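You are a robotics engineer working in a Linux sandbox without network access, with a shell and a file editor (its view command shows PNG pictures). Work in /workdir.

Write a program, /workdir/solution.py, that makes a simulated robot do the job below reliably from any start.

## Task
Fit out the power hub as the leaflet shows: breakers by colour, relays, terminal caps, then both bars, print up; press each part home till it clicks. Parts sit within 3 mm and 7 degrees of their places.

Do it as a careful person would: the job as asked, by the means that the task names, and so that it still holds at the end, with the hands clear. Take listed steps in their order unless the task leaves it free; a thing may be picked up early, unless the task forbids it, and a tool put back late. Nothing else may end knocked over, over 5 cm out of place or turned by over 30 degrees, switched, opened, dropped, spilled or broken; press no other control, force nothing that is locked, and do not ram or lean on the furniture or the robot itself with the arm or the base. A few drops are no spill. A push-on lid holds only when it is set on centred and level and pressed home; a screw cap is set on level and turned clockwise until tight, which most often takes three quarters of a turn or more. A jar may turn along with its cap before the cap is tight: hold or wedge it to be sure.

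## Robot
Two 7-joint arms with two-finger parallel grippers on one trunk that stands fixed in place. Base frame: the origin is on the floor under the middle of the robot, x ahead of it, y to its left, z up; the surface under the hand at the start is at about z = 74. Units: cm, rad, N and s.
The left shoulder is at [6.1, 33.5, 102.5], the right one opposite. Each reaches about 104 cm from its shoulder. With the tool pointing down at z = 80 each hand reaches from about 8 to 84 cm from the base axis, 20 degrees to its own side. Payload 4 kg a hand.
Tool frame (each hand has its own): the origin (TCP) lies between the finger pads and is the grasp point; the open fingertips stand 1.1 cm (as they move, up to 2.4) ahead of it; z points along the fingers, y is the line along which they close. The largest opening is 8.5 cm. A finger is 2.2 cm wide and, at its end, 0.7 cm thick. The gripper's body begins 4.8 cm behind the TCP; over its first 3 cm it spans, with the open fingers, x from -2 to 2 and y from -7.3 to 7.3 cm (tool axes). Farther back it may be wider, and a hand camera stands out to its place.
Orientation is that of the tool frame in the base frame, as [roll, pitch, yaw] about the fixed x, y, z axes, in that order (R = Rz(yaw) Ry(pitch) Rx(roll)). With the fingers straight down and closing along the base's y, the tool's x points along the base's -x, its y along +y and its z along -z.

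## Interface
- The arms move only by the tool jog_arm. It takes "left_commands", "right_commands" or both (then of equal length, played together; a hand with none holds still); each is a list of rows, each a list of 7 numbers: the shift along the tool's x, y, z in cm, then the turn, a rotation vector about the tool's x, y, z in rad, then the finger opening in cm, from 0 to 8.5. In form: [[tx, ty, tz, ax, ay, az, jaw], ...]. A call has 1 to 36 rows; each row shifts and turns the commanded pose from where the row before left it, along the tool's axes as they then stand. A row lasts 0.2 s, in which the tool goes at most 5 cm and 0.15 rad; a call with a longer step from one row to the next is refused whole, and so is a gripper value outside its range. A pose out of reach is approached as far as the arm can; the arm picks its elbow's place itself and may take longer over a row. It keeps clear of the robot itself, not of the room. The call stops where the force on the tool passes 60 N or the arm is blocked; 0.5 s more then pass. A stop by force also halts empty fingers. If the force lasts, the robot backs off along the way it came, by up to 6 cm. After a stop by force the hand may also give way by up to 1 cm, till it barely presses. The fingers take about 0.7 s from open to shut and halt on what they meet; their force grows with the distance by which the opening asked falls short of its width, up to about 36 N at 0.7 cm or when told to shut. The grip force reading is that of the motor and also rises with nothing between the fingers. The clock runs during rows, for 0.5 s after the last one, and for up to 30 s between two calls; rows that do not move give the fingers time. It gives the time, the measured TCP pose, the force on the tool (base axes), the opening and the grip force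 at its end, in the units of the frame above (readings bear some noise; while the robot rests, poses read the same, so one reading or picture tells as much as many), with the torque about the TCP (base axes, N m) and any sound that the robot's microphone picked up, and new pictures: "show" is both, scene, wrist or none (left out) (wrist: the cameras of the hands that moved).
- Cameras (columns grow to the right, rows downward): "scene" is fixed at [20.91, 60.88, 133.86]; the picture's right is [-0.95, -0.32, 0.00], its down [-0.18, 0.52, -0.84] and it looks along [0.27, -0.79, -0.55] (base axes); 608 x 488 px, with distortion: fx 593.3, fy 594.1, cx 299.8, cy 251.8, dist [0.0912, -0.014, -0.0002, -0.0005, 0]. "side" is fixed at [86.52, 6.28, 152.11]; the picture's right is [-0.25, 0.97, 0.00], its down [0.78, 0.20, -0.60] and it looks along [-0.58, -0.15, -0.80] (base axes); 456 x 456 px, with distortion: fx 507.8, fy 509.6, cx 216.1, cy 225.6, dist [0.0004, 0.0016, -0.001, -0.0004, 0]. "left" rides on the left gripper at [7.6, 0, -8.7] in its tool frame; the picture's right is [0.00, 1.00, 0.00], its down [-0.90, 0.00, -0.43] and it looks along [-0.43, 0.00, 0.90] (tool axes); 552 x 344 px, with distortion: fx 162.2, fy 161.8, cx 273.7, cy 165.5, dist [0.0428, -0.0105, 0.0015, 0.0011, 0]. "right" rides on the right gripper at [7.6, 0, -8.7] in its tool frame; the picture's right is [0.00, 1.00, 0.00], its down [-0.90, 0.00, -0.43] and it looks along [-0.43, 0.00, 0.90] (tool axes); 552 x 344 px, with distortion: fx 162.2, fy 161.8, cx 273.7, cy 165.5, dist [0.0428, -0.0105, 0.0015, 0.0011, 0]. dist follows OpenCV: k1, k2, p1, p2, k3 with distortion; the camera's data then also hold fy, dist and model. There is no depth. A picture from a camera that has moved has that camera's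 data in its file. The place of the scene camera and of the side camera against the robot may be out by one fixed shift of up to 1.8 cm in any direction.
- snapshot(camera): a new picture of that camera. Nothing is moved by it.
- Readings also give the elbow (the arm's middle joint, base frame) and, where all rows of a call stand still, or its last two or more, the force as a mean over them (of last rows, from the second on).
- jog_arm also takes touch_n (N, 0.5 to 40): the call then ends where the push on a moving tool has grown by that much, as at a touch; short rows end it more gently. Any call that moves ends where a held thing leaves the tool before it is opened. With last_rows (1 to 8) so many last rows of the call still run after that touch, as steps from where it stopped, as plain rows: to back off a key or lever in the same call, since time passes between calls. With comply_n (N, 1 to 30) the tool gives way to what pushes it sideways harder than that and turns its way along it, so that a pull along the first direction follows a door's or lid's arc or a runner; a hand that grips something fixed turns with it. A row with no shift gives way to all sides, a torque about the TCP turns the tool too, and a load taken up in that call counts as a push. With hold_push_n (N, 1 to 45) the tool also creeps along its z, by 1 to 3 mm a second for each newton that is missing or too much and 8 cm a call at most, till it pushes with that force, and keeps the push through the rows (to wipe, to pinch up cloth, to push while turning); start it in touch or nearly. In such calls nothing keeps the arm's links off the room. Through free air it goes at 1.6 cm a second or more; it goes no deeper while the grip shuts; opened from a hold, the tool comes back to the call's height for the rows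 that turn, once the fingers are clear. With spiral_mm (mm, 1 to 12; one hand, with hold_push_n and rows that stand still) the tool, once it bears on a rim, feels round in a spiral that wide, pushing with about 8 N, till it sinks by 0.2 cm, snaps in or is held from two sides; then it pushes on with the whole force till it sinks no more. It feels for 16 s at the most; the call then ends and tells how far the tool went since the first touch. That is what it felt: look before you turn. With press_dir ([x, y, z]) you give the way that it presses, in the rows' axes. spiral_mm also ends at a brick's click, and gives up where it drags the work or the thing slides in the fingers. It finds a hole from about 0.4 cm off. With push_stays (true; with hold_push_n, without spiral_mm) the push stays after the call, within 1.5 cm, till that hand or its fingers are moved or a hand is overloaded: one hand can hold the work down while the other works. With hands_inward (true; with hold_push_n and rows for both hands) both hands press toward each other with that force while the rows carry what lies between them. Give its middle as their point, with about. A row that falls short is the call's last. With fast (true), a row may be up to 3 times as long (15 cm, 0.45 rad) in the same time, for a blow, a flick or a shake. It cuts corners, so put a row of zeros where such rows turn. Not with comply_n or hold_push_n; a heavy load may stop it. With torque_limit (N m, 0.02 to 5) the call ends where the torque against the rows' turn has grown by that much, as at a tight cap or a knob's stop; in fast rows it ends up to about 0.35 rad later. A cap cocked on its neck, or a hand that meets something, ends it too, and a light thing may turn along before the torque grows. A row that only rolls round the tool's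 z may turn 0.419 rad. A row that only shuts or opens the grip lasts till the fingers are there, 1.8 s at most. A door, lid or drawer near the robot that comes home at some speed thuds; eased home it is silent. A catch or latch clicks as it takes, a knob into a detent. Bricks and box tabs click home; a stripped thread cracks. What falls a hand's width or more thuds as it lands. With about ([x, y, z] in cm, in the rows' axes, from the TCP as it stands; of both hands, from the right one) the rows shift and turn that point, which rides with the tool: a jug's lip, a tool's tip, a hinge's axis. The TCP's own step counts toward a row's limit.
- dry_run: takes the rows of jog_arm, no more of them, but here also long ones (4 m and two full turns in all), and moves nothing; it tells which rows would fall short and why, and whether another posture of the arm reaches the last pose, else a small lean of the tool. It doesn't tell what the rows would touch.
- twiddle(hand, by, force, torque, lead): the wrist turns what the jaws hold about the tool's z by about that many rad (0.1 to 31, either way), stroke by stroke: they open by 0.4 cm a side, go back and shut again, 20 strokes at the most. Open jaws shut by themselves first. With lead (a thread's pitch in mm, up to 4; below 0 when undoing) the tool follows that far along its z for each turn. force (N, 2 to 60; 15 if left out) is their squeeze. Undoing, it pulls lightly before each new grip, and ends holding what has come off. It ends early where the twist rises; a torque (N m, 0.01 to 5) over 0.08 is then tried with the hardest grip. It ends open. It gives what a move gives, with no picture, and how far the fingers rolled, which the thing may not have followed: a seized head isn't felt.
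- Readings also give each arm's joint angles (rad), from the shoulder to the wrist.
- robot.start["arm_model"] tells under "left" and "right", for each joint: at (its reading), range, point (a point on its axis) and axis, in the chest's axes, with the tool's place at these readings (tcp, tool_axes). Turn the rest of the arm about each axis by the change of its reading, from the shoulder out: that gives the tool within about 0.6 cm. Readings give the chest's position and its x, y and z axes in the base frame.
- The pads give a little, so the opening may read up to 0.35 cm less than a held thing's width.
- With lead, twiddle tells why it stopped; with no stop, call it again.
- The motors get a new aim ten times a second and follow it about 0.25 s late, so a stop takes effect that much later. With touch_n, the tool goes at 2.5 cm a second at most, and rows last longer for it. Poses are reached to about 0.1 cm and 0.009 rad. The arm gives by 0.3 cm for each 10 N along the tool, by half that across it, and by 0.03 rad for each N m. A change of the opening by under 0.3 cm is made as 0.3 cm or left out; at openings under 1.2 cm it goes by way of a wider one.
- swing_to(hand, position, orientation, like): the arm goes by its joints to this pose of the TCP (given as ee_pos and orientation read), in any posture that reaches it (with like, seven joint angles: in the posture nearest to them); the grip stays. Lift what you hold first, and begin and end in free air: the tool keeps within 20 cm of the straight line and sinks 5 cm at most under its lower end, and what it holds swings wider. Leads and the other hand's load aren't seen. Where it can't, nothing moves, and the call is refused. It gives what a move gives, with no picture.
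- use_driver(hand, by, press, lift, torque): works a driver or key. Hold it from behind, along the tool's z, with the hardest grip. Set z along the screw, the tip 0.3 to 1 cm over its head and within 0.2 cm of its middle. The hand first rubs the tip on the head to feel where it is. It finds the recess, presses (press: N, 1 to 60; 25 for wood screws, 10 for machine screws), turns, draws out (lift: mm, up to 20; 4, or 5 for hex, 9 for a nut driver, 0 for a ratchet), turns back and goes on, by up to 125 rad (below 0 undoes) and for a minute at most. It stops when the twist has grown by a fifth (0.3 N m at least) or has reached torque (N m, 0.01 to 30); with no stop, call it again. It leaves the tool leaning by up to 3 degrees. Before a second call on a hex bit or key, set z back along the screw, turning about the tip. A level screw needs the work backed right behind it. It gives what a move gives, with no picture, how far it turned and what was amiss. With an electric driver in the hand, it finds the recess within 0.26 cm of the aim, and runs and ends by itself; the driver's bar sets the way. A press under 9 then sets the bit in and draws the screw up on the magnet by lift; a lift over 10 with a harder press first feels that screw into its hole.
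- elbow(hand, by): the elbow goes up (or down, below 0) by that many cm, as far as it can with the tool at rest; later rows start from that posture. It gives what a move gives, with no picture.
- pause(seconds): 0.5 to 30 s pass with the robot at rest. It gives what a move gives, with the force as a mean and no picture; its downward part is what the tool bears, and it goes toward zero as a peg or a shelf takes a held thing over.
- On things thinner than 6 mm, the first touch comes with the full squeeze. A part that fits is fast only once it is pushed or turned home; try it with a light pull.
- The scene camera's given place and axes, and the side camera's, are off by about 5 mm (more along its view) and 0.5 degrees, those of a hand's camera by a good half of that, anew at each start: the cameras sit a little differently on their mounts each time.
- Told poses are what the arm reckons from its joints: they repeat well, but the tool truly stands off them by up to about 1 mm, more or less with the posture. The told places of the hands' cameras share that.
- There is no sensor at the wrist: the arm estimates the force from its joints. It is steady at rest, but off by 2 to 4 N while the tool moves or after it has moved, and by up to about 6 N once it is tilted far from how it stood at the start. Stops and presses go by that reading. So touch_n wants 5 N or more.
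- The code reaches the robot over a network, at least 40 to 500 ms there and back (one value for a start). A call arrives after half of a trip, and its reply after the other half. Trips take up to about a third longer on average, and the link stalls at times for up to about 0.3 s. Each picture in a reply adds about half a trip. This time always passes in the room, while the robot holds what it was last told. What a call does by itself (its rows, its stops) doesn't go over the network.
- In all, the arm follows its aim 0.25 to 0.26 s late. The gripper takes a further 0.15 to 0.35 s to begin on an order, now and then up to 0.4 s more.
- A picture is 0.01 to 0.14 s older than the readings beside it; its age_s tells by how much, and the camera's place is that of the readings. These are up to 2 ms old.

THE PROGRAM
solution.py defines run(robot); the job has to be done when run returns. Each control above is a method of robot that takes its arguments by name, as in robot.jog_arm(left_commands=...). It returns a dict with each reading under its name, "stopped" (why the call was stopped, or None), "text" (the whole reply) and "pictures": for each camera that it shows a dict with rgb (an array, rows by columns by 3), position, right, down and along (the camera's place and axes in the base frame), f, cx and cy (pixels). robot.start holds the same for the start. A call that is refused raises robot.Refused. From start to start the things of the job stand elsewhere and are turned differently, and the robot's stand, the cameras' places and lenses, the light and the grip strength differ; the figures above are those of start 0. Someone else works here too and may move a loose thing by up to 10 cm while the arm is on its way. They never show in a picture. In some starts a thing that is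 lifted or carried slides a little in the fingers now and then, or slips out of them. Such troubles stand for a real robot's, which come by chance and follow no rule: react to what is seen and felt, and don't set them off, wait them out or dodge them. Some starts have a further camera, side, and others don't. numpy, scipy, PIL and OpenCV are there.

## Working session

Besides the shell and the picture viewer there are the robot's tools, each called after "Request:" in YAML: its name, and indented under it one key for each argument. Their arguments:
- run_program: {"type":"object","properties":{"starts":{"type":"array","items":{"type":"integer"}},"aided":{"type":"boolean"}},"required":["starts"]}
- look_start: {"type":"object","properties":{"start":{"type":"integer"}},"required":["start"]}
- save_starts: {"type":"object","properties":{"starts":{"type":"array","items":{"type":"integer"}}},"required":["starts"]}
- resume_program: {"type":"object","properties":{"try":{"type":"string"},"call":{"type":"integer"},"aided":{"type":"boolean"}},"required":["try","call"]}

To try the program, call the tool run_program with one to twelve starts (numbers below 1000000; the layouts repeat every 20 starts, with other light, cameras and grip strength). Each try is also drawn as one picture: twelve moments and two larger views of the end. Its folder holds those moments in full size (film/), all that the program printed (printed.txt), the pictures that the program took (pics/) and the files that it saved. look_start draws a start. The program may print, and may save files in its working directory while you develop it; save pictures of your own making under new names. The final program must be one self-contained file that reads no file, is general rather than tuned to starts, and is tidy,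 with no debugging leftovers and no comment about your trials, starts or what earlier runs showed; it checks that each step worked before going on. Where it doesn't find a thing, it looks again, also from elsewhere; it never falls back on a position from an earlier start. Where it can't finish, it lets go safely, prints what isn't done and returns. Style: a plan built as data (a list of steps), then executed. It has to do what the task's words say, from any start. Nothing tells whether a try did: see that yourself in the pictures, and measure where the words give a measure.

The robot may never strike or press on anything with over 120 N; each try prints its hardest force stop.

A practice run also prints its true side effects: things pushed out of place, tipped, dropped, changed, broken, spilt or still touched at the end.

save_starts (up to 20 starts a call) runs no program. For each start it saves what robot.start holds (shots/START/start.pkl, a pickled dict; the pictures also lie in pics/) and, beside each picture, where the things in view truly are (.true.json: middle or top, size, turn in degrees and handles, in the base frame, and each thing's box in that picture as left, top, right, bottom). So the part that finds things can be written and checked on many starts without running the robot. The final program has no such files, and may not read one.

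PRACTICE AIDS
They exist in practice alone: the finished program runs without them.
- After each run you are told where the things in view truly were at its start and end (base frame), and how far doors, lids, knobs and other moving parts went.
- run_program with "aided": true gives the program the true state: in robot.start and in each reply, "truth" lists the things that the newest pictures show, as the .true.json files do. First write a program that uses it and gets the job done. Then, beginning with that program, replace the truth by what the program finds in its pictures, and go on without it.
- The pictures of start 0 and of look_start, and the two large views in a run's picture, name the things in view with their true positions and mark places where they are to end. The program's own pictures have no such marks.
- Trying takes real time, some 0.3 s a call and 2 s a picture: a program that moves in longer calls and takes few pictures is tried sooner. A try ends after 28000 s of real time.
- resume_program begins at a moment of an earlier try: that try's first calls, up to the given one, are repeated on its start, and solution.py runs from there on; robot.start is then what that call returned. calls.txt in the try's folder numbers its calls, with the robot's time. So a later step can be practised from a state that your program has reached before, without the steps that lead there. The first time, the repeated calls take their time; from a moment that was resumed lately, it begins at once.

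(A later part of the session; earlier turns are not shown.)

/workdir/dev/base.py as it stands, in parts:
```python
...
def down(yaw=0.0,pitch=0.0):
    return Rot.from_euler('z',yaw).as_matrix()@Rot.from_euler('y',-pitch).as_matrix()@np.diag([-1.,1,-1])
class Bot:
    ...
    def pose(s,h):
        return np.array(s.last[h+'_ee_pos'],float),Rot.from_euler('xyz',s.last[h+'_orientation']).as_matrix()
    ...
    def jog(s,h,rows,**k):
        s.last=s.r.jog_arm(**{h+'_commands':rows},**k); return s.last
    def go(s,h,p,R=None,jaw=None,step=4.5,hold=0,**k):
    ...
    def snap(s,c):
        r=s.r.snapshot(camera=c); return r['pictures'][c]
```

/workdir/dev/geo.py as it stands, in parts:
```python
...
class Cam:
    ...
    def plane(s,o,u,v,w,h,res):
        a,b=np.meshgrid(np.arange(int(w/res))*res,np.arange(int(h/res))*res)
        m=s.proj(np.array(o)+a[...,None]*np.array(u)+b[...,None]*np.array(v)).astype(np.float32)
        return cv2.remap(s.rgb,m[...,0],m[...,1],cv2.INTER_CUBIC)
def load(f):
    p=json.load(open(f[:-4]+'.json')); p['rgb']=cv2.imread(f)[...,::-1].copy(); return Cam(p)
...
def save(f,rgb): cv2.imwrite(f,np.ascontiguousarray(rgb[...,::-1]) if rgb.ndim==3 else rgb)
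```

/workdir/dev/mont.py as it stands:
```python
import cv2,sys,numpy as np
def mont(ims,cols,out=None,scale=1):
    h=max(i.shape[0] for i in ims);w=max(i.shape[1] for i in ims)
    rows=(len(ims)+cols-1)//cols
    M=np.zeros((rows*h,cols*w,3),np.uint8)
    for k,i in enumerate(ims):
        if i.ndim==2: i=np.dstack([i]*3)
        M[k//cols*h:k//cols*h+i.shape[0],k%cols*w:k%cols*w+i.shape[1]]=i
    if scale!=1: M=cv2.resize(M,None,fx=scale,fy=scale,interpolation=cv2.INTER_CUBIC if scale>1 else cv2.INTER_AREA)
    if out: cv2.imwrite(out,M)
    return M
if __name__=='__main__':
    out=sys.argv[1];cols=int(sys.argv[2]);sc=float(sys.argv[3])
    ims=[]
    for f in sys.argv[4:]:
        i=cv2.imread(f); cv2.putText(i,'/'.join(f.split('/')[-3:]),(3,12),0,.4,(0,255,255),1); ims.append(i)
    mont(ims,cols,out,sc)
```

View /workdir/v/a.png

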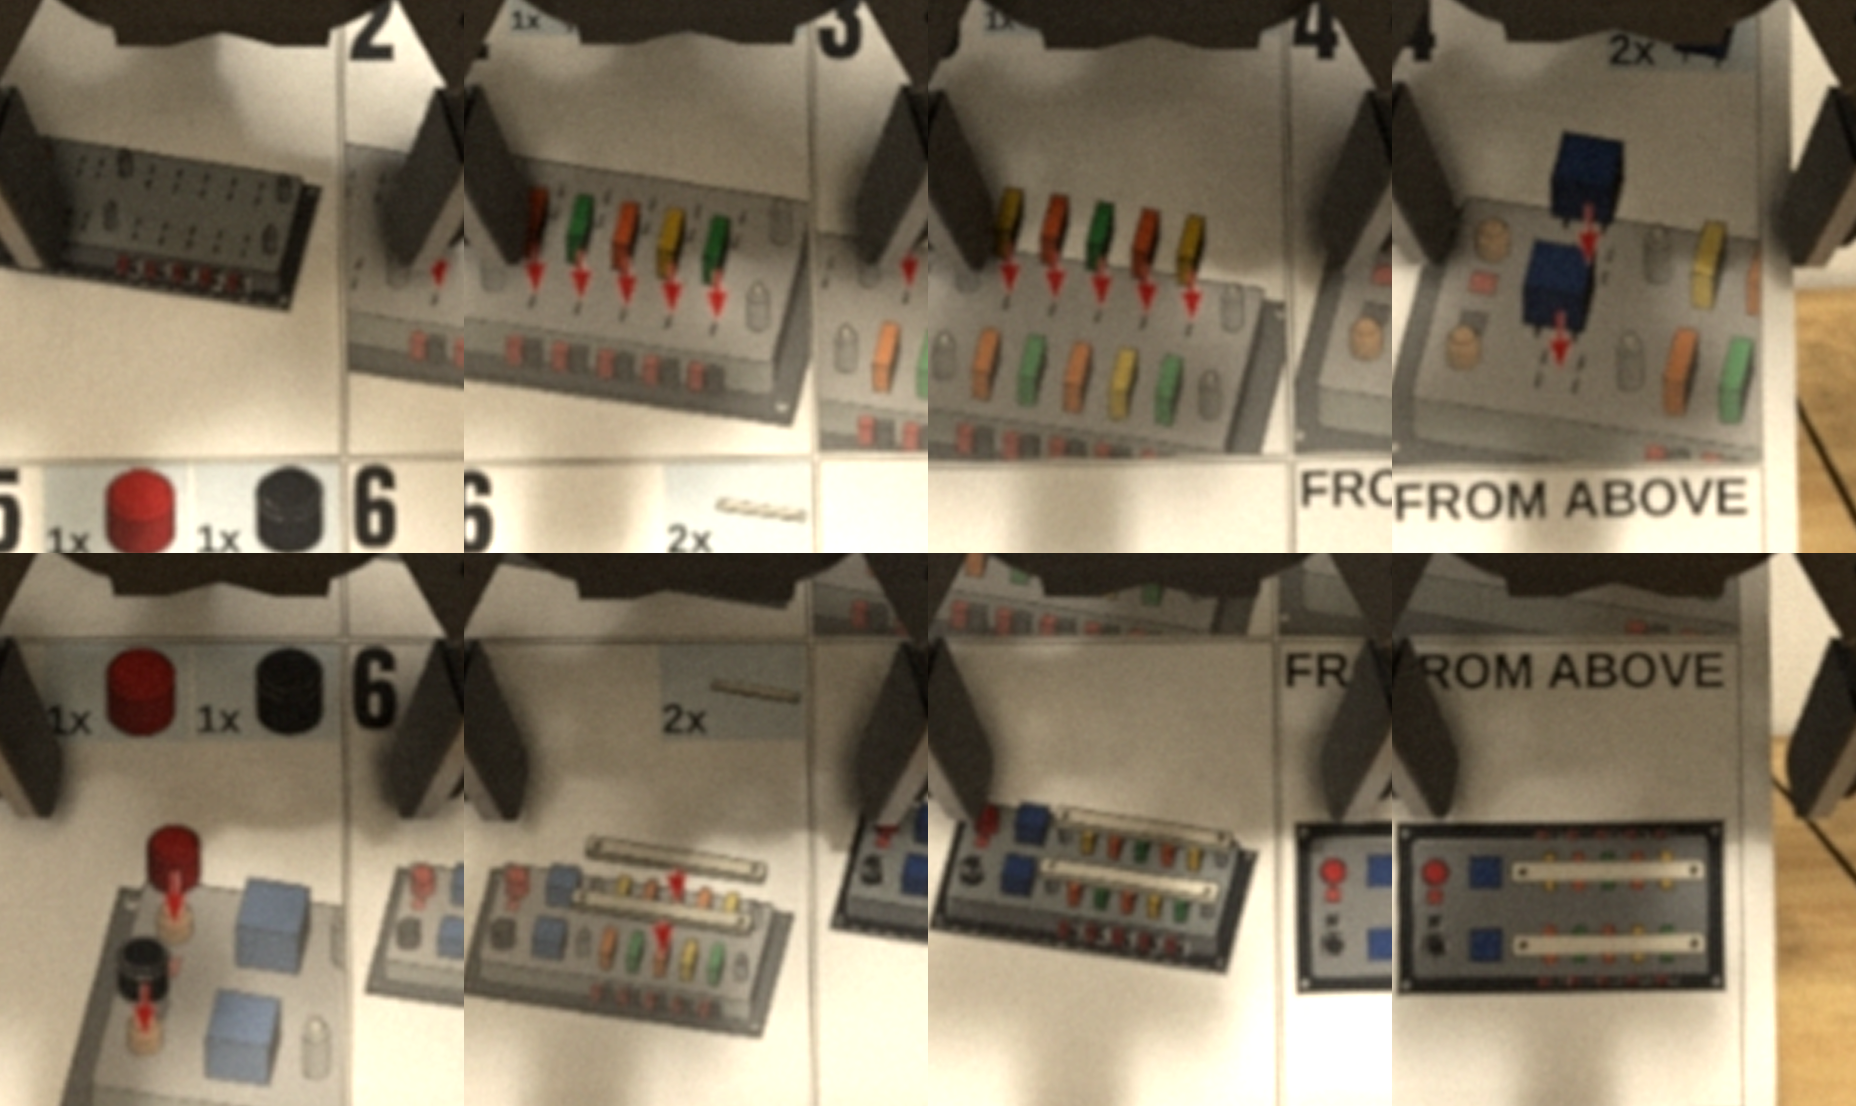

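View /workdir/v/b.png

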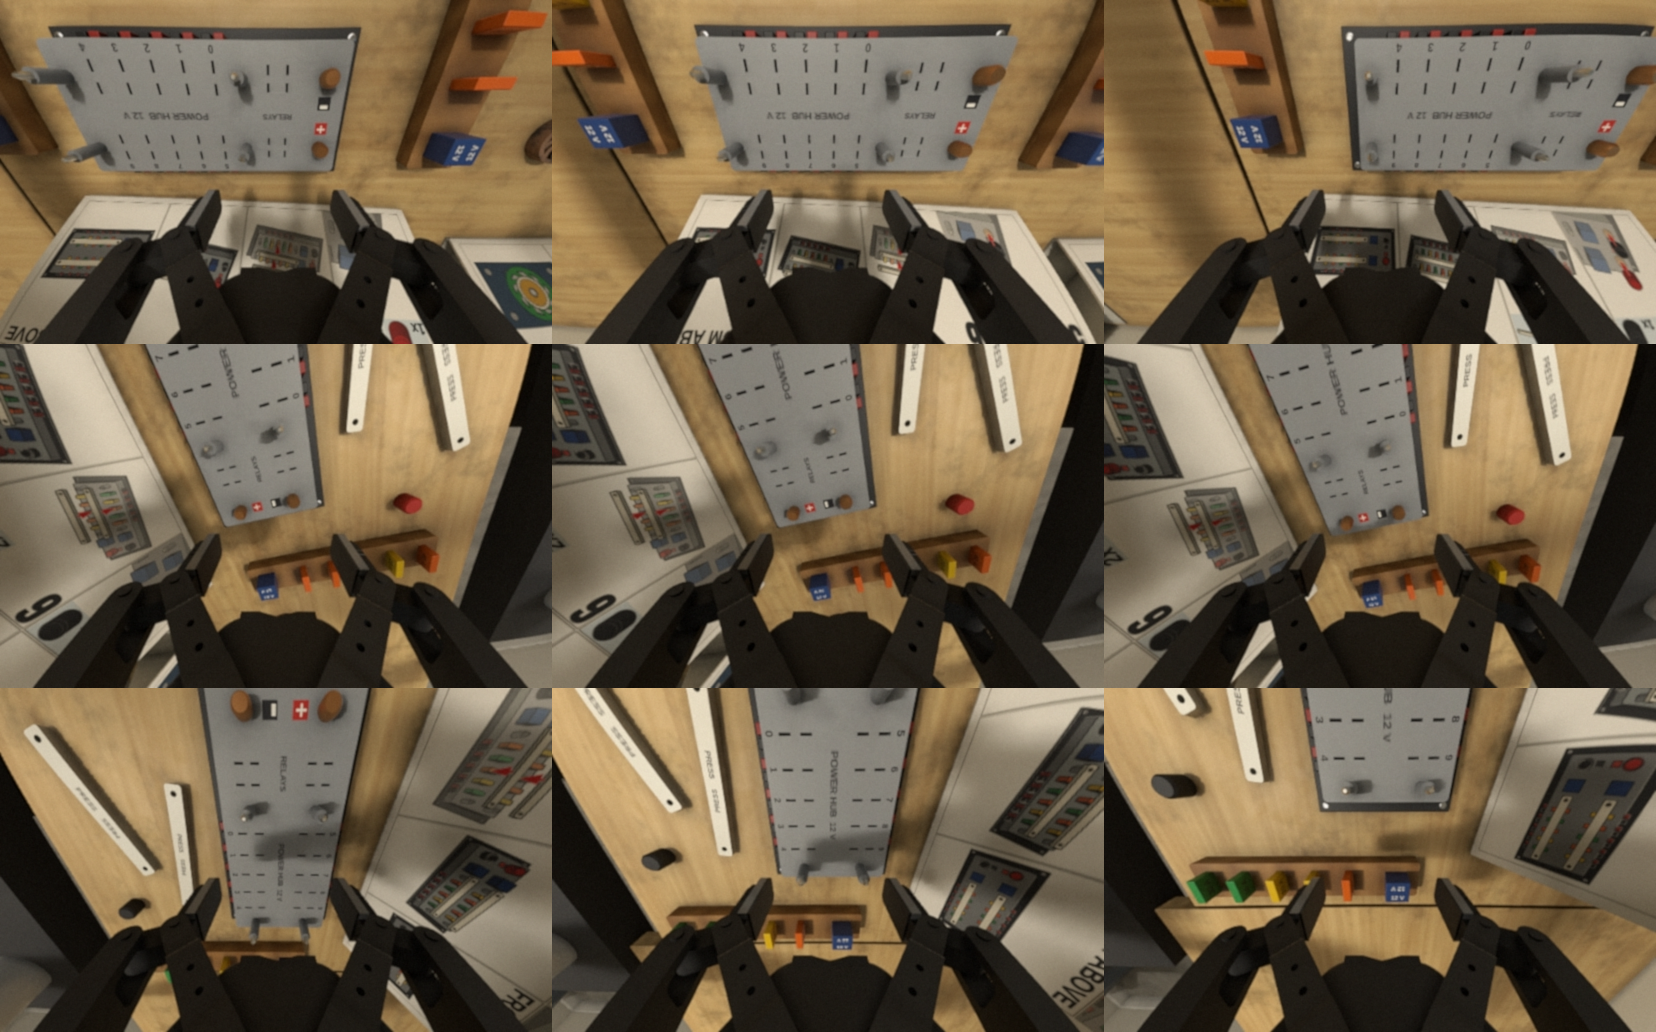

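```bash
cd /workdir/dev; cat > hubz.py <<'E'
from geo import *
from mont import mont
import glob
f=sorted(glob.glob('../runs/004_start0/pics/*right.png'))[9:]+sorted(glob.glob('../runs/003_start0/pics/*right.png'))[9:]
C=[load(x) for x in f]
def rect(c,z,res=0.04): return c.plane([63,8,z],[0,-1,0],[-1,0,0],32,18,res)
def hp(i):
    g=cv2.cvtColor(i,cv2.COLOR_RGB2GRAY).astype(np.float32); return cv2.GaussianBlur(g,(0,0),1)-cv2.GaussianBlur(g,(0,0),6)
for z in np.arange(76.4,78.2,0.1):
    a=[hp(rect(C[i],z))[120:350,150:650] for i in (0,1,2,9,10,11,12,13,14)]
    print(round(z,2),np.mean(a,0).std())
E
python3 hubz.py
```

```text
76.4 3.9594824
76.5 4.590693
76.6 5.2457514
76.7 5.6015267
76.8 5.4593816
76.9 4.9505134
77.0 4.389975
77.1 3.9729433
77.2 3.711584
77.3 3.566324
77.4 3.5078752
77.5 3.507559
77.6 3.531048
77.7 3.5526042
77.8 3.5651615
77.9 3.570987
78.0 3.5744793
78.1 3.5706217
```

```bash
cd /workdir/dev; cat >> hubz.py <<'E'
a=[rect(C[i],76.75,0.02) for i in (0,1,2,9,10,11,12,13,14)]
m=np.median(a,0).astype(np.uint8)
for y in range(0,32,2): cv2.putText(m,str(8-y),(y*50,12),0,.45,(255,255,0),1); cv2.line(m,(y*50,14),(y*50,24),(255,255,0))
for x in range(0,18,2): cv2.putText(m,str(63-x),(12,x*50+4),0,.45,(255,255,0),1); cv2.line(m,(0,x*50),(10,x*50),(255,255,0))
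save('../v/a.png',m)
c=C[0]; save('../v/b.png',cv2.resize(c.rgb[:190,:380],None,fx=4,fy=4,interpolation=cv2.INTER_CUBIC))
E
python3 hubz.py >/dev/null
```

```text
(no output)
```

View /workdir/v/a.png

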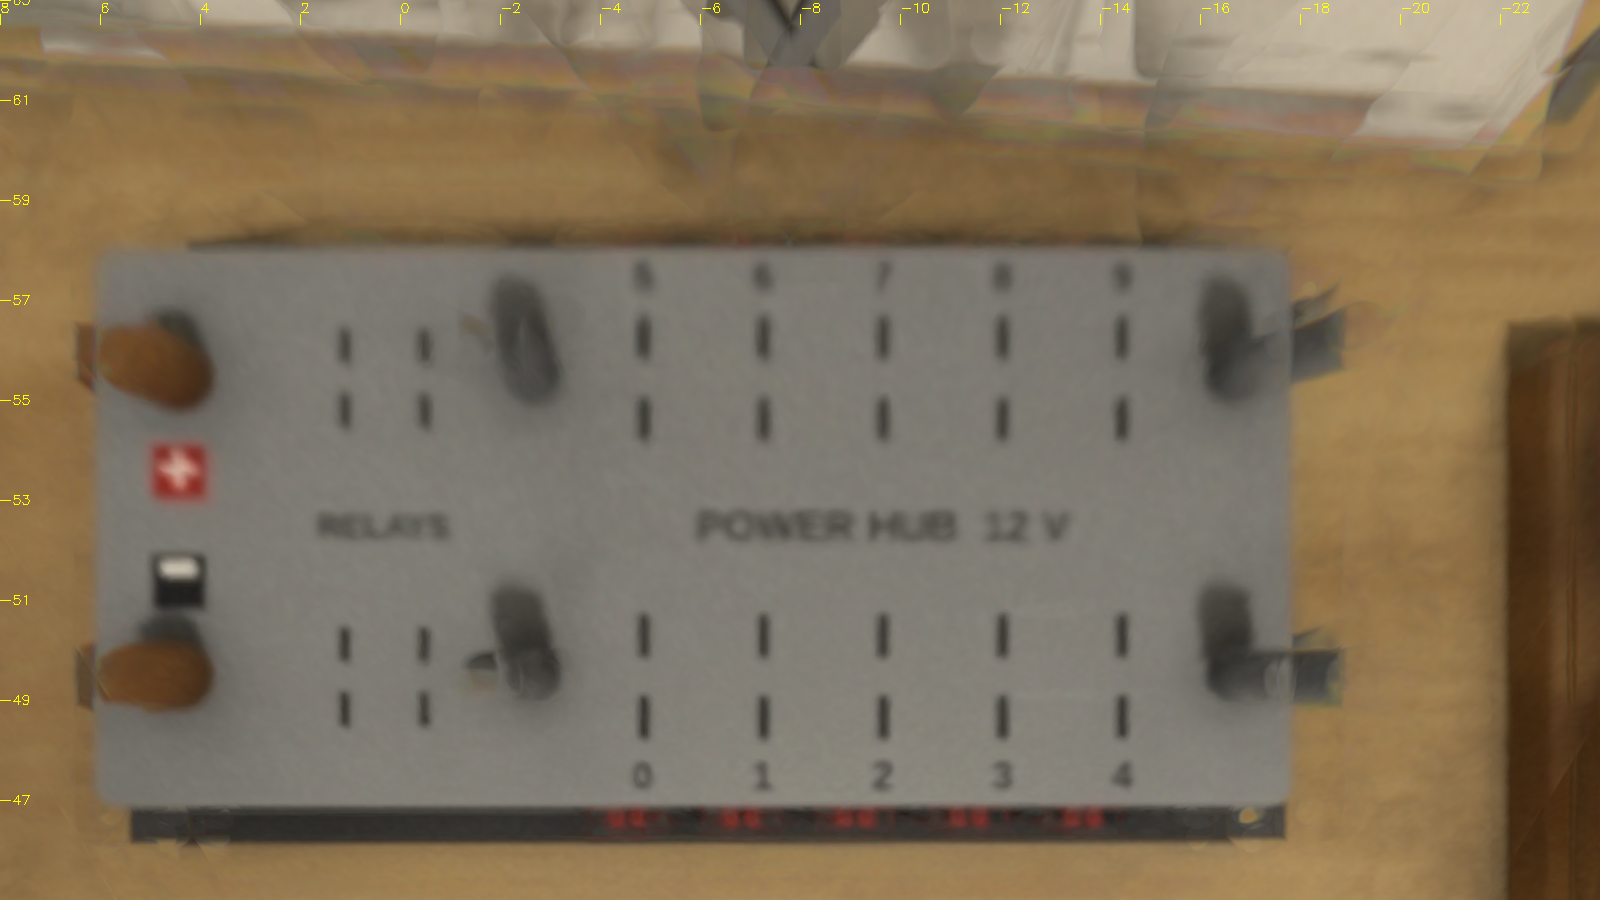

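View /workdir/v/b.png

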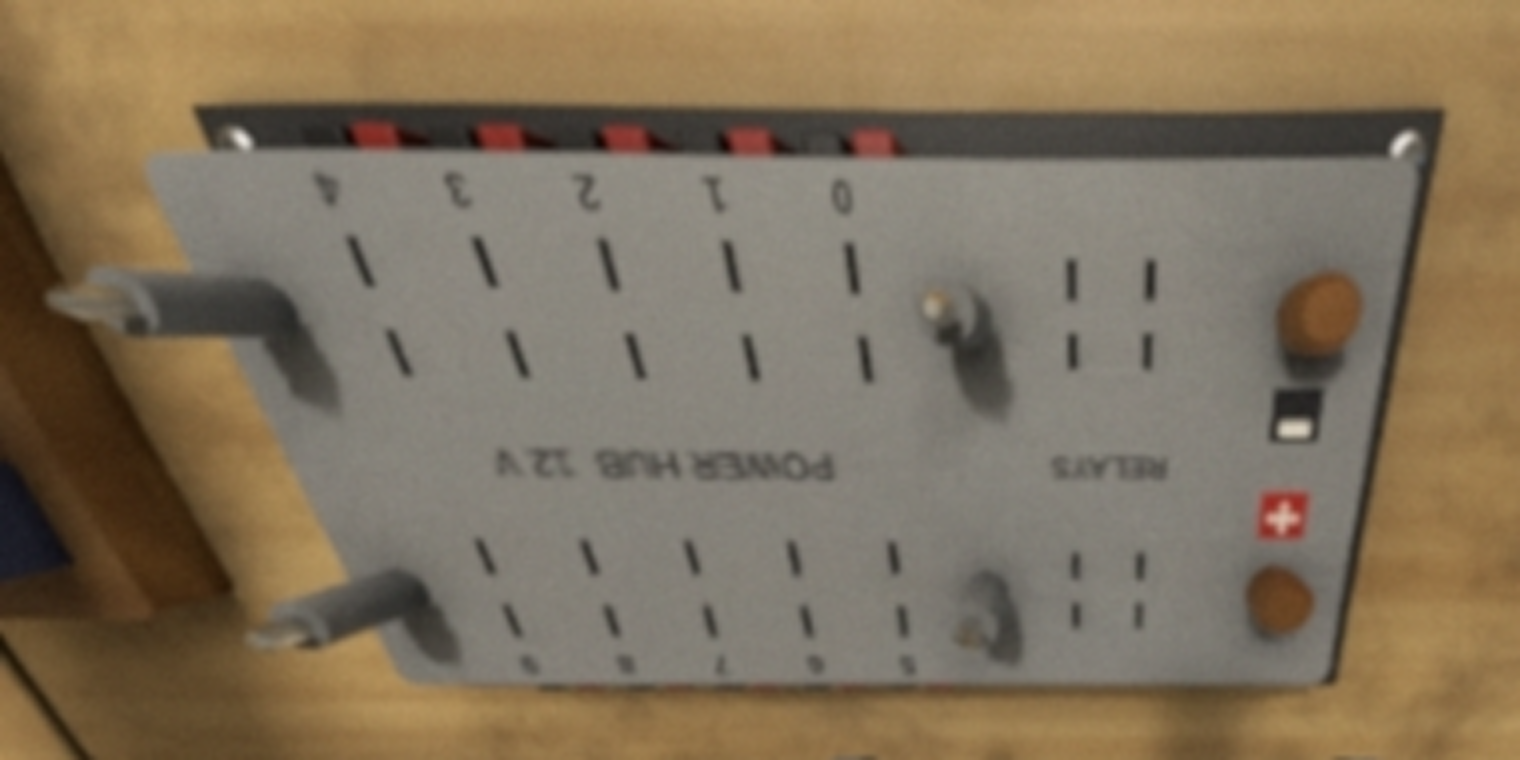

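```bash
cd /workdir/dev; cat > hubc.py <<'E'
from geo import *
from mont import mont
RES=0.2
def feat(rgb):
    f=rgb.astype(np.float32)+8
    return np.log(f[...,0]/f[...,2]), np.log(f.mean(2))
def templ(yaw):
    n=171; x=(np.arange(n)-n//2)*RES
    X,Y=np.meshgrid(x,x,indexing='ij')
    b=X*np.cos(yaw)+Y*np.sin(yaw); a=X*np.sin(yaw)-Y*np.cos(yaw)
    ins=(abs(a)<11.8)&(abs(b)<5.4); ring=(abs(a)<14)&(abs(b)<7.6)&~((abs(a)<12.2)&(abs(b)<5.8))
    return (ins/ins.sum()-ring/ring.sum()).astype(np.float32)
out=[];H={}
for s in range(20):
    P=pickle.load(open(f'../shots/{s}/start.pkl','rb'))['pictures']
    res=[];tot=0
    ims=[]
    for k in ('left','right','scene','side'):
        c=Cam(P[k]); im=c.plane([30,-35,76.7],[0,1,0],[1,0,0],70,65,RES)
        ch,l=feat(im)
        g=np.exp(-((ch-0.1)/0.22)**2)*np.exp(-((l-np.log(120))/0.35)**2)
        S=np.array([cv2.filter2D(g.astype(np.float32),-1,templ(np.radians(y)),borderType=0) for y in range(-30,31,2)])
        i=np.unravel_index(S.argmax(),S.shape); res.append((round(float(S.max()),2),round(30+i[1]*RES,1),round(-35+i[2]*RES,1),-30+2*int(i[0])))
        tot=tot+S
        ims.append(im)
    i=np.unravel_index(tot.argmax(),S.shape); H[s]=(round(30+i[1]*RES,1),round(-35+i[2]*RES,1),-30+2*int(i[0]))
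    print(s,[float(x) for x in H[s]],[[float(x) for x in r] for r in res])
    im=Cam(P['side']).plane([85,40,74.5],[0,-1,0],[-1,0,0],80,62,RES); cv2.putText(im,str(s),(5,20),0,.7,(255,255,0),2); out.append(im[...,::-1])
mont(out,5,'../v/a.png')
pickle.dump(H,open('hubs.pkl','wb'))
E
python3 hubc.py
```

```text
0 [52.2, -6.2, 2.0] [[0.56, 52.4, -6.2, 2.0], [0.74, 52.2, -6.2, 2.0], [0.37, 89.0, -23.4, -2.0], [0.27, 52.2, -7.2, -2.0]]
1 [52.6, -0.4, 2.0] [[0.7, 52.8, -1.0, 2.0], [0.75, 52.4, -0.6, 2.0], [0.56, 51.6, 0.0, 2.0], [0.63, 53.6, 0.0, 2.0]]
2 [52.4, -6.0, 2.0] [[0.83, 52.8, -5.8, 2.0], [0.79, 52.4, -6.2, 2.0], [0.57, 52.0, -6.4, -2.0], [0.62, 52.4, -5.8, 2.0]]
3 [52.4, 4.0, -2.0] [[0.72, 52.6, 4.0, 0.0], [0.74, 52.2, 4.0, 2.0], [0.37, 85.0, 23.2, 6.0], [0.43, 52.2, 3.0, -2.0]]
4 [52.2, 4.0, 0.0] [[0.84, 52.4, 3.8, 0.0], [0.68, 52.4, 4.0, 0.0], [0.67, 52.2, 4.4, 0.0], [0.78, 52.4, 4.2, 0.0]]
5 [57.2, -6.2, 2.0] [[0.4, 57.0, -6.0, 2.0], [0.41, 57.0, -6.6, 2.0], [0.27, 39.6, 12.4, 30.0], [0.3, 57.2, -6.2, 2.0]]
6 [63.0, -1.4, 2.0] [[0.7, 62.8, -1.2, 2.0], [0.8, 62.4, -0.8, -2.0], [0.66, 64.2, -2.8, 2.0], [0.8, 63.8, -4.8, 2.0]]
7 [62.6, -6.0, -2.0] [[0.66, 62.2, -6.0, -2.0], [0.71, 62.6, -5.8, -2.0], [0.74, 64.2, -6.0, 2.0], [0.63, 62.8, -6.6, 0.0]]
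8 [67.8, -1.4, -2.0] [[0.55, 37.2, -18.8, 0.0], [0.52, 35.2, 14.4, 0.0], [0.57, 36.2, -16.4, -6.0], [0.4, 68.2, 0.0, 2.0]]
9 [62.4, -1.0, 2.0] [[0.68, 62.2, -0.6, 0.0], [0.61, 62.2, -1.0, 2.0], [0.57, 64.2, -4.2, 2.0], [0.66, 63.0, -1.0, -2.0]]
10 [53.0, -1.0, -2.0] [[0.79, 52.2, -1.2, 2.0], [0.84, 52.8, -0.4, 0.0], [0.8, 53.4, 0.6, -2.0], [0.72, 53.6, -2.0, -2.0]]
11 [57.6, 3.8, 2.0] [[0.73, 57.6, 4.0, 2.0], [0.85, 58.0, 4.0, 0.0], [0.5, 57.6, 3.0, 2.0], [0.67, 56.8, 3.6, 0.0]]
12 [57.4, -6.2, 2.0] [[0.3, 57.4, -6.0, 2.0], [0.36, 89.6, -12.4, 0.0], [0.3, 77.8, -16.0, -30.0], [0.29, 86.0, -19.0, -4.0]]
13 [52.8, -6.2, -2.0] [[0.81, 52.8, -6.2, 2.0], [0.79, 52.8, -5.2, -2.0], [0.8, 52.2, -7.2, 2.0], [0.8, 53.0, -4.8, 0.0]]
14 [63.4, -8.2, 2.0] [[0.35, 62.2, -6.2, 2.0], [0.55, 62.6, -6.0, -2.0], [0.75, 63.2, -9.0, -2.0], [0.74, 64.0, -7.8, 2.0]]
15 [52.6, 4.0, 2.0] [[0.69, 52.6, 3.6, 0.0], [0.76, 52.8, 3.8, 2.0], [0.78, 51.0, 4.0, -2.0], [0.74, 52.6, 4.2, 0.0]]
16 [73.6, -5.8, -2.0] [[0.59, 39.0, 12.0, 0.0], [0.49, 39.0, 16.0, 0.0], [0.66, 73.6, -5.2, -2.0], [0.6, 74.2, -7.6, 2.0]]
17 [67.4, -6.4, -2.0] [[0.59, 67.2, -6.4, 2.0], [0.56, 67.4, -6.0, -2.0], [0.62, 67.4, -5.4, 2.0], [0.65, 68.8, -7.6, -2.0]]
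18 [62.2, -6.4, 2.0] [[0.49, 61.6, -6.0, 4.0], [0.65, 62.2, -6.8, 2.0], [0.69, 64.6, -7.6, 2.0], [0.57, 63.2, -5.6, 2.0]]
19 [62.4, 4.0, 2.0] [[0.56, 62.2, 3.4, 4.0], [0.52, 62.0, 4.0, 4.0], [0.46, 63.0, 4.6, 4.0], [0.57, 35.2, 22.8, 0.0]]
```

View /workdir/v/a.png

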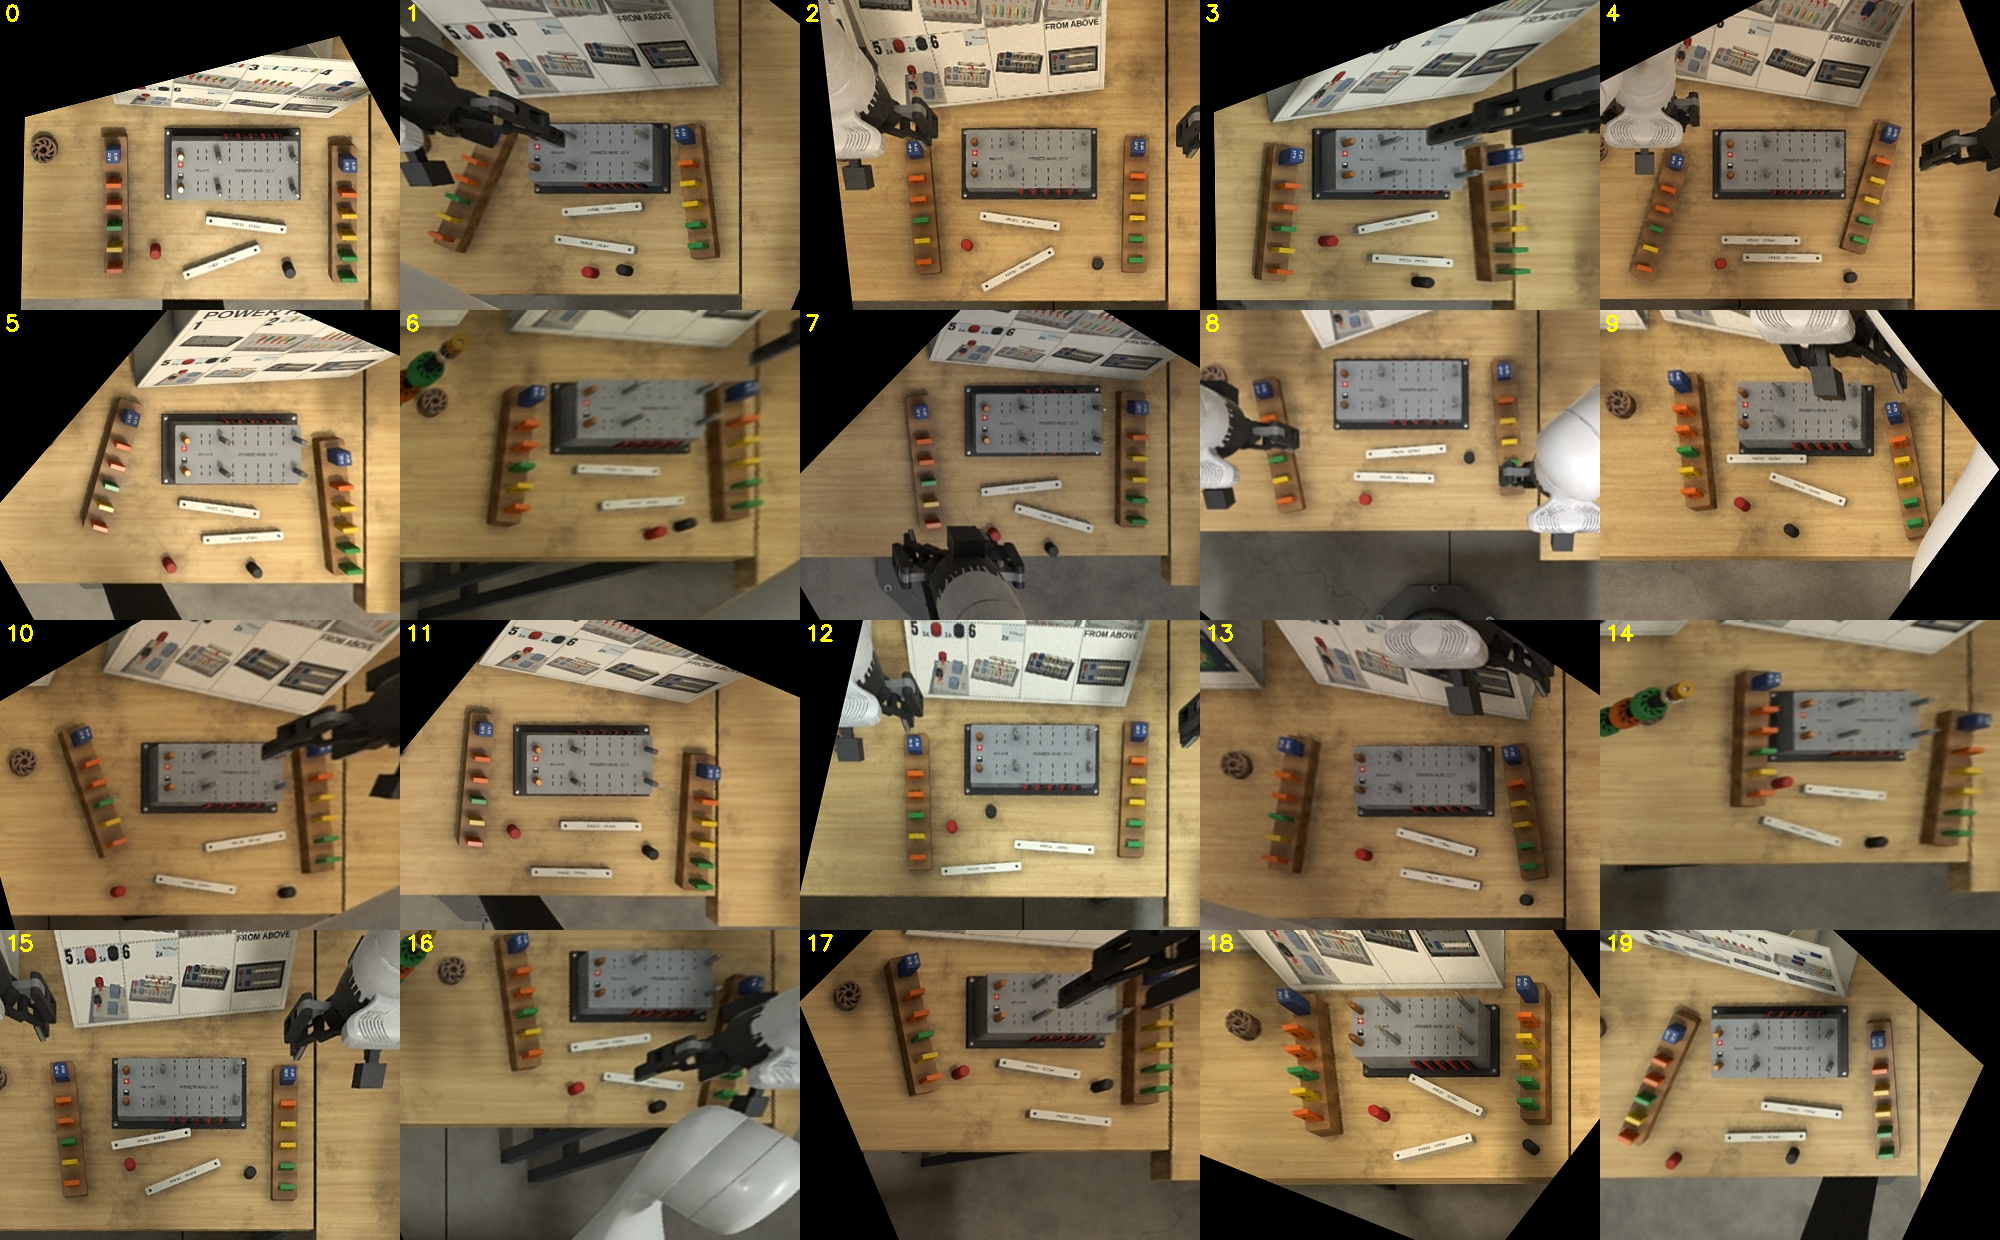

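```bash
cd /workdir; cat >> dev/base.py <<'E'
def near(truth,p):
    t=min(truth,key=lambda t:np.linalg.norm(np.array(t['centre'])-p)); return t['name'],t['centre'],t['yaw'],t['tilt'],t['foot_top_z']
def extra(l):
    return [x for x in l['text'].split('\n') if not x.startswith(('left_','right_','chest','clock','left joints','right joints'))]
E
cat dev/base.py > solution.py; cat >> solution.py <<'E'
def run(robot):
    b=Bot(robot); h='right'
    b.go('left',[44,30,106],down())
    R=down(-np.pi/2)
    b.go(h,[36.4,-27.3,84],R,jaw=2.6,hold=3)
    b.snap(h)
    b.go(h,[36.4,-27.3,78.9],R,hold=2,step=2); b.snap(h)
    b.go(h,[36.4,-27.3,78.9],R,jaw=0,hold=5); b.snap(h)
    for z in (79.1,79.4,79.8,80.5,86):
        l=b.go(h,[36.4,-27.3,z],R,hold=2)
    r=robot.snapshot(camera=h); print(near(r['truth'],b.pose(h)[0]))
    R=down(0)
    b.go(h,[49.5,-14.6,86],R,hold=2);r=robot.snapshot(camera=h); print(near(r['truth'],b.pose(h)[0]))
    b.go(h,[49.5,-14.6,81.5],R,hold=2);r=robot.snapshot(camera=h); print(near(r['truth'],b.pose(h)[0]))
    for i in range(22):
        l=b.jog(h,[[0,0,0.15,0,0,0,0]]+[[0,0,0,0,0,0,0]]*2)
        r=robot.snapshot(camera=h) if i%3==0 else l
        print(l[h+'_ee_pos'],l[h+'_mean force'],l[h+'_ft_torque'],l[h+'_finger_gap'],l['stopped'],extra(l),near(r['truth'],b.pose(h)[0]) if r.get('truth') else '')
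        if l[h+'_mean force'][2]>45: break
    print(l.keys())
    l=b.jog(h,[[0,0,-0.5,0,0,0,0]]+[[0,0,0,0,0,0,0]]*2);print(l['text'])
    l=b.jog(h,[[0,0,0,0,0,0,1.8]]*4);print(l['text'])
    b.snap(h);b.snap('scene');b.snap('side')
    b.go(h,[49.5,-14.6,86],R,jaw=1.8,hold=2);r=robot.snapshot(camera=h); print(near(r['truth'],b.pose(h)[0]))
E
```

```text
(no output)
```

Request:
run_program:
  starts: [0]
  aided: true

```text
start 0: the program ran to its end; ended at 54 s after 54 calls; force stops 0; side effects: none; picture: runs/005_start0/film.png
truly, at the start (base frame, cm): relay middle [55.6, 17.1, 76.5], turned 1.0 degrees; relay middle [54.0, -27.3, 76.5], turned 0.0 degrees; orange breaker middle [46.0, 16.9, 76.4], turned 1.0 degrees; green breaker middle [36.4, -27.3, 76.4], turned 0.0 degrees; orange breaker middle [34.0, 16.7, 76.4], turned 1.0 degrees; yellow breaker middle [44.4, -27.3, 76.4], turned 0.0 degrees; green breaker middle [32.4, -27.3, 76.4], turned 0.0 degrees; yellow breaker middle [38.0, 16.8, 76.4], turned 1.0 degrees; orange breaker middle [48.4, -27.3, 76.4], turned 0.0 degrees; green breaker middle [42.0, 16.9, 76.4], turned 1.0 degrees; orange breaker middle [50.0, 17.0, 76.4], turned 1.0 degrees; yellow breaker middle [40.4, -27.3, 76.4], turned 0.0 degrees; black terminal cap middle [32.1, -16.9, 75.0], turned 157.0 degrees; retaining bar middle [33.6, -3.8, 74.5], turned -70.0 degrees; red terminal cap middle [35.6, 9.2, 75.0], turned -86.0 degrees; retaining bar middle [40.9, -8.6, 74.5], turned -97.0 degrees
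truly, at the end (base frame, cm): relay middle [55.6, 17.1, 76.5], turned 1.0 degrees; relay middle [54.0, -27.3, 76.5], turned 0.0 degrees; orange breaker middle [46.0, 16.9, 76.4], turned 1.0 degrees; green breaker middle [49.5, -14.6, 77.8], turned 90.0 degrees; orange breaker middle [34.0, 16.7, 76.4], turned 1.0 degrees; yellow breaker middle [44.4, -27.3, 76.4], turned 0.0 degrees; green breaker middle [32.4, -27.3, 76.4], turned 0.0 degrees; yellow breaker middle [38.0, 16.8, 76.4], turned 1.0 degrees; orange breaker middle [48.4, -27.3, 76.4], turned 0.0 degrees; green breaker middle [42.0, 16.9, 76.4], turned 1.0 degrees; orange breaker middle [50.0, 17.0, 76.4], turned 1.0 degrees; yellow breaker middle [40.4, -27.3, 76.4], turned 0.0 degrees; black terminal cap middle [32.1, -16.9, 75.0], turned 157.0 degrees; retaining bar middle [33.6, -3.8, 74.5], turned -70.0 degrees; red terminal cap middle [35.6, 9.2, 75.0], turned -86.0 degrees; retaining bar middle [40.9, -8.6, 74.5], turned -97.0 degrees
.15] 0.89 None [] ('green breaker', [49.5, -14.6, 77.7], 90.0, 2, [76.0, 79.4])
dict_keys(['stopped', 'text', 'clock', 'left_ee_pos', 'left_orientation', 'left_contact_force', 'left_mean force', 'left_ft_torque', 'left_finger_gap', 'left_gripper_force', 'left_joint angles', 'left_elbow', 'right_ee_pos', 'right_orientation', 'right_contact_force', 'right_mean force', 'right_ft_torque', 'right_finger_gap', 'right_gripper_force', 'right_joint angles', 'right_elbow', "right joints allow a turn about the tool's z of", 'chest position', 'chest axes', 'truth', 'pictures'])
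clock: 49.4
left_ee_pos: [43.93, 30.0, 106.07]
left_orientation: [-3.141, 0.0, -3.141]
left_contact_force: [0.2, 0.0, 2.0]
left_mean force: [0.46, -0.11, 1.88]
left_ft_torque: [0.09, 0.05, 0.17]
left_finger_gap: 8.51
left_gripper_force: 0.0
left_joint angles: [-0.234, 0.201, -0.384, 1.604, 0.077, 1.353, 2.983]
left_elbow: [13.8, 35.49, 143.78]
right_ee_pos: [49.47, -14.49, 80.16]
right_orientation: [-3.119, 0.004, -3.138]
right_contact_force: [-5.8, -2.1, 33.4]
right_mean force: [-6.13, 0.07, 30.65]
right_ft_torque: [-0.81, 0.8, 0.23]
right_finger_gap: 0.89
right_gripper_force: 35.9
right_joint angles: [-0.12, 0.92, -0.916, 1.712, 0.885, 0.991, 1.998]
right_elbow: [38.8, -37.8, 128.4]
right joints allow a turn about the tool's z of: [6.283, -1.222]
chest position: [-0.06, -0.01, 102.5]
chest axes: [[1.0, 0.0, 0.0006], [0.0, 1.0, -0.0001], [-0.0006, 0.0001, 1.0]]
clock: 51.6
left_ee_pos: [43.99, 30.01, 106.03]
left_orientation: [-3.141, -0.001, -3.141]
left_contact_force: [0.1, 0.4, 1.5]
left_mean force: [0.11, 0.27, 1.61]
left_ft_torque: [0.03, -0.04, 0.17]
left_finger_gap: 8.51
left_gripper_force: 0.1
left_joint angles: [-0.234, 0.201, -0.384, 1.604, 0.077, 1.353, 2.983]
left_elbow: [13.8, 35.49, 143.78]
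right_ee_pos: [49.48, -14.01, 80.15]
right_orientation: [-3.113, 0.004, -3.138]
right_contact_force: [1.7, 8.3, -1.2]
right_mean force: [1.6, 6.59, -0.47]
right_ft_torque: [-0.35, 0.11, -0.05]
right_finger_gap: 1.63
right_gripper_force: 0.1
right_joint angles: [-0.105, 0.92, -0.913, 1.705, 0.883, 0.997, 1.99]
right_elbow: [38.91, -37.3, 128.4]
right joints allow a turn about the tool's z of: [6.283, -1.222]
chest position: [0.0, 0.0, 102.48]
chest axes: [[1.0, 0.0, -0.0001], [0.0, 1.0, -0.0002], [0.0001, 0.0002, 1.0]]
right go [ 49.5 -14.6  86. ] err [ 0.04 -0.78 -1.45] [0.028 0.005 0.001] F [1.8, 0.1, 0.8] gap 1.78 0.1 t 53.5 None
('green breaker', [49.5, -14.6, 77.8], 90.0, 0, [76.1, 79.5])
```

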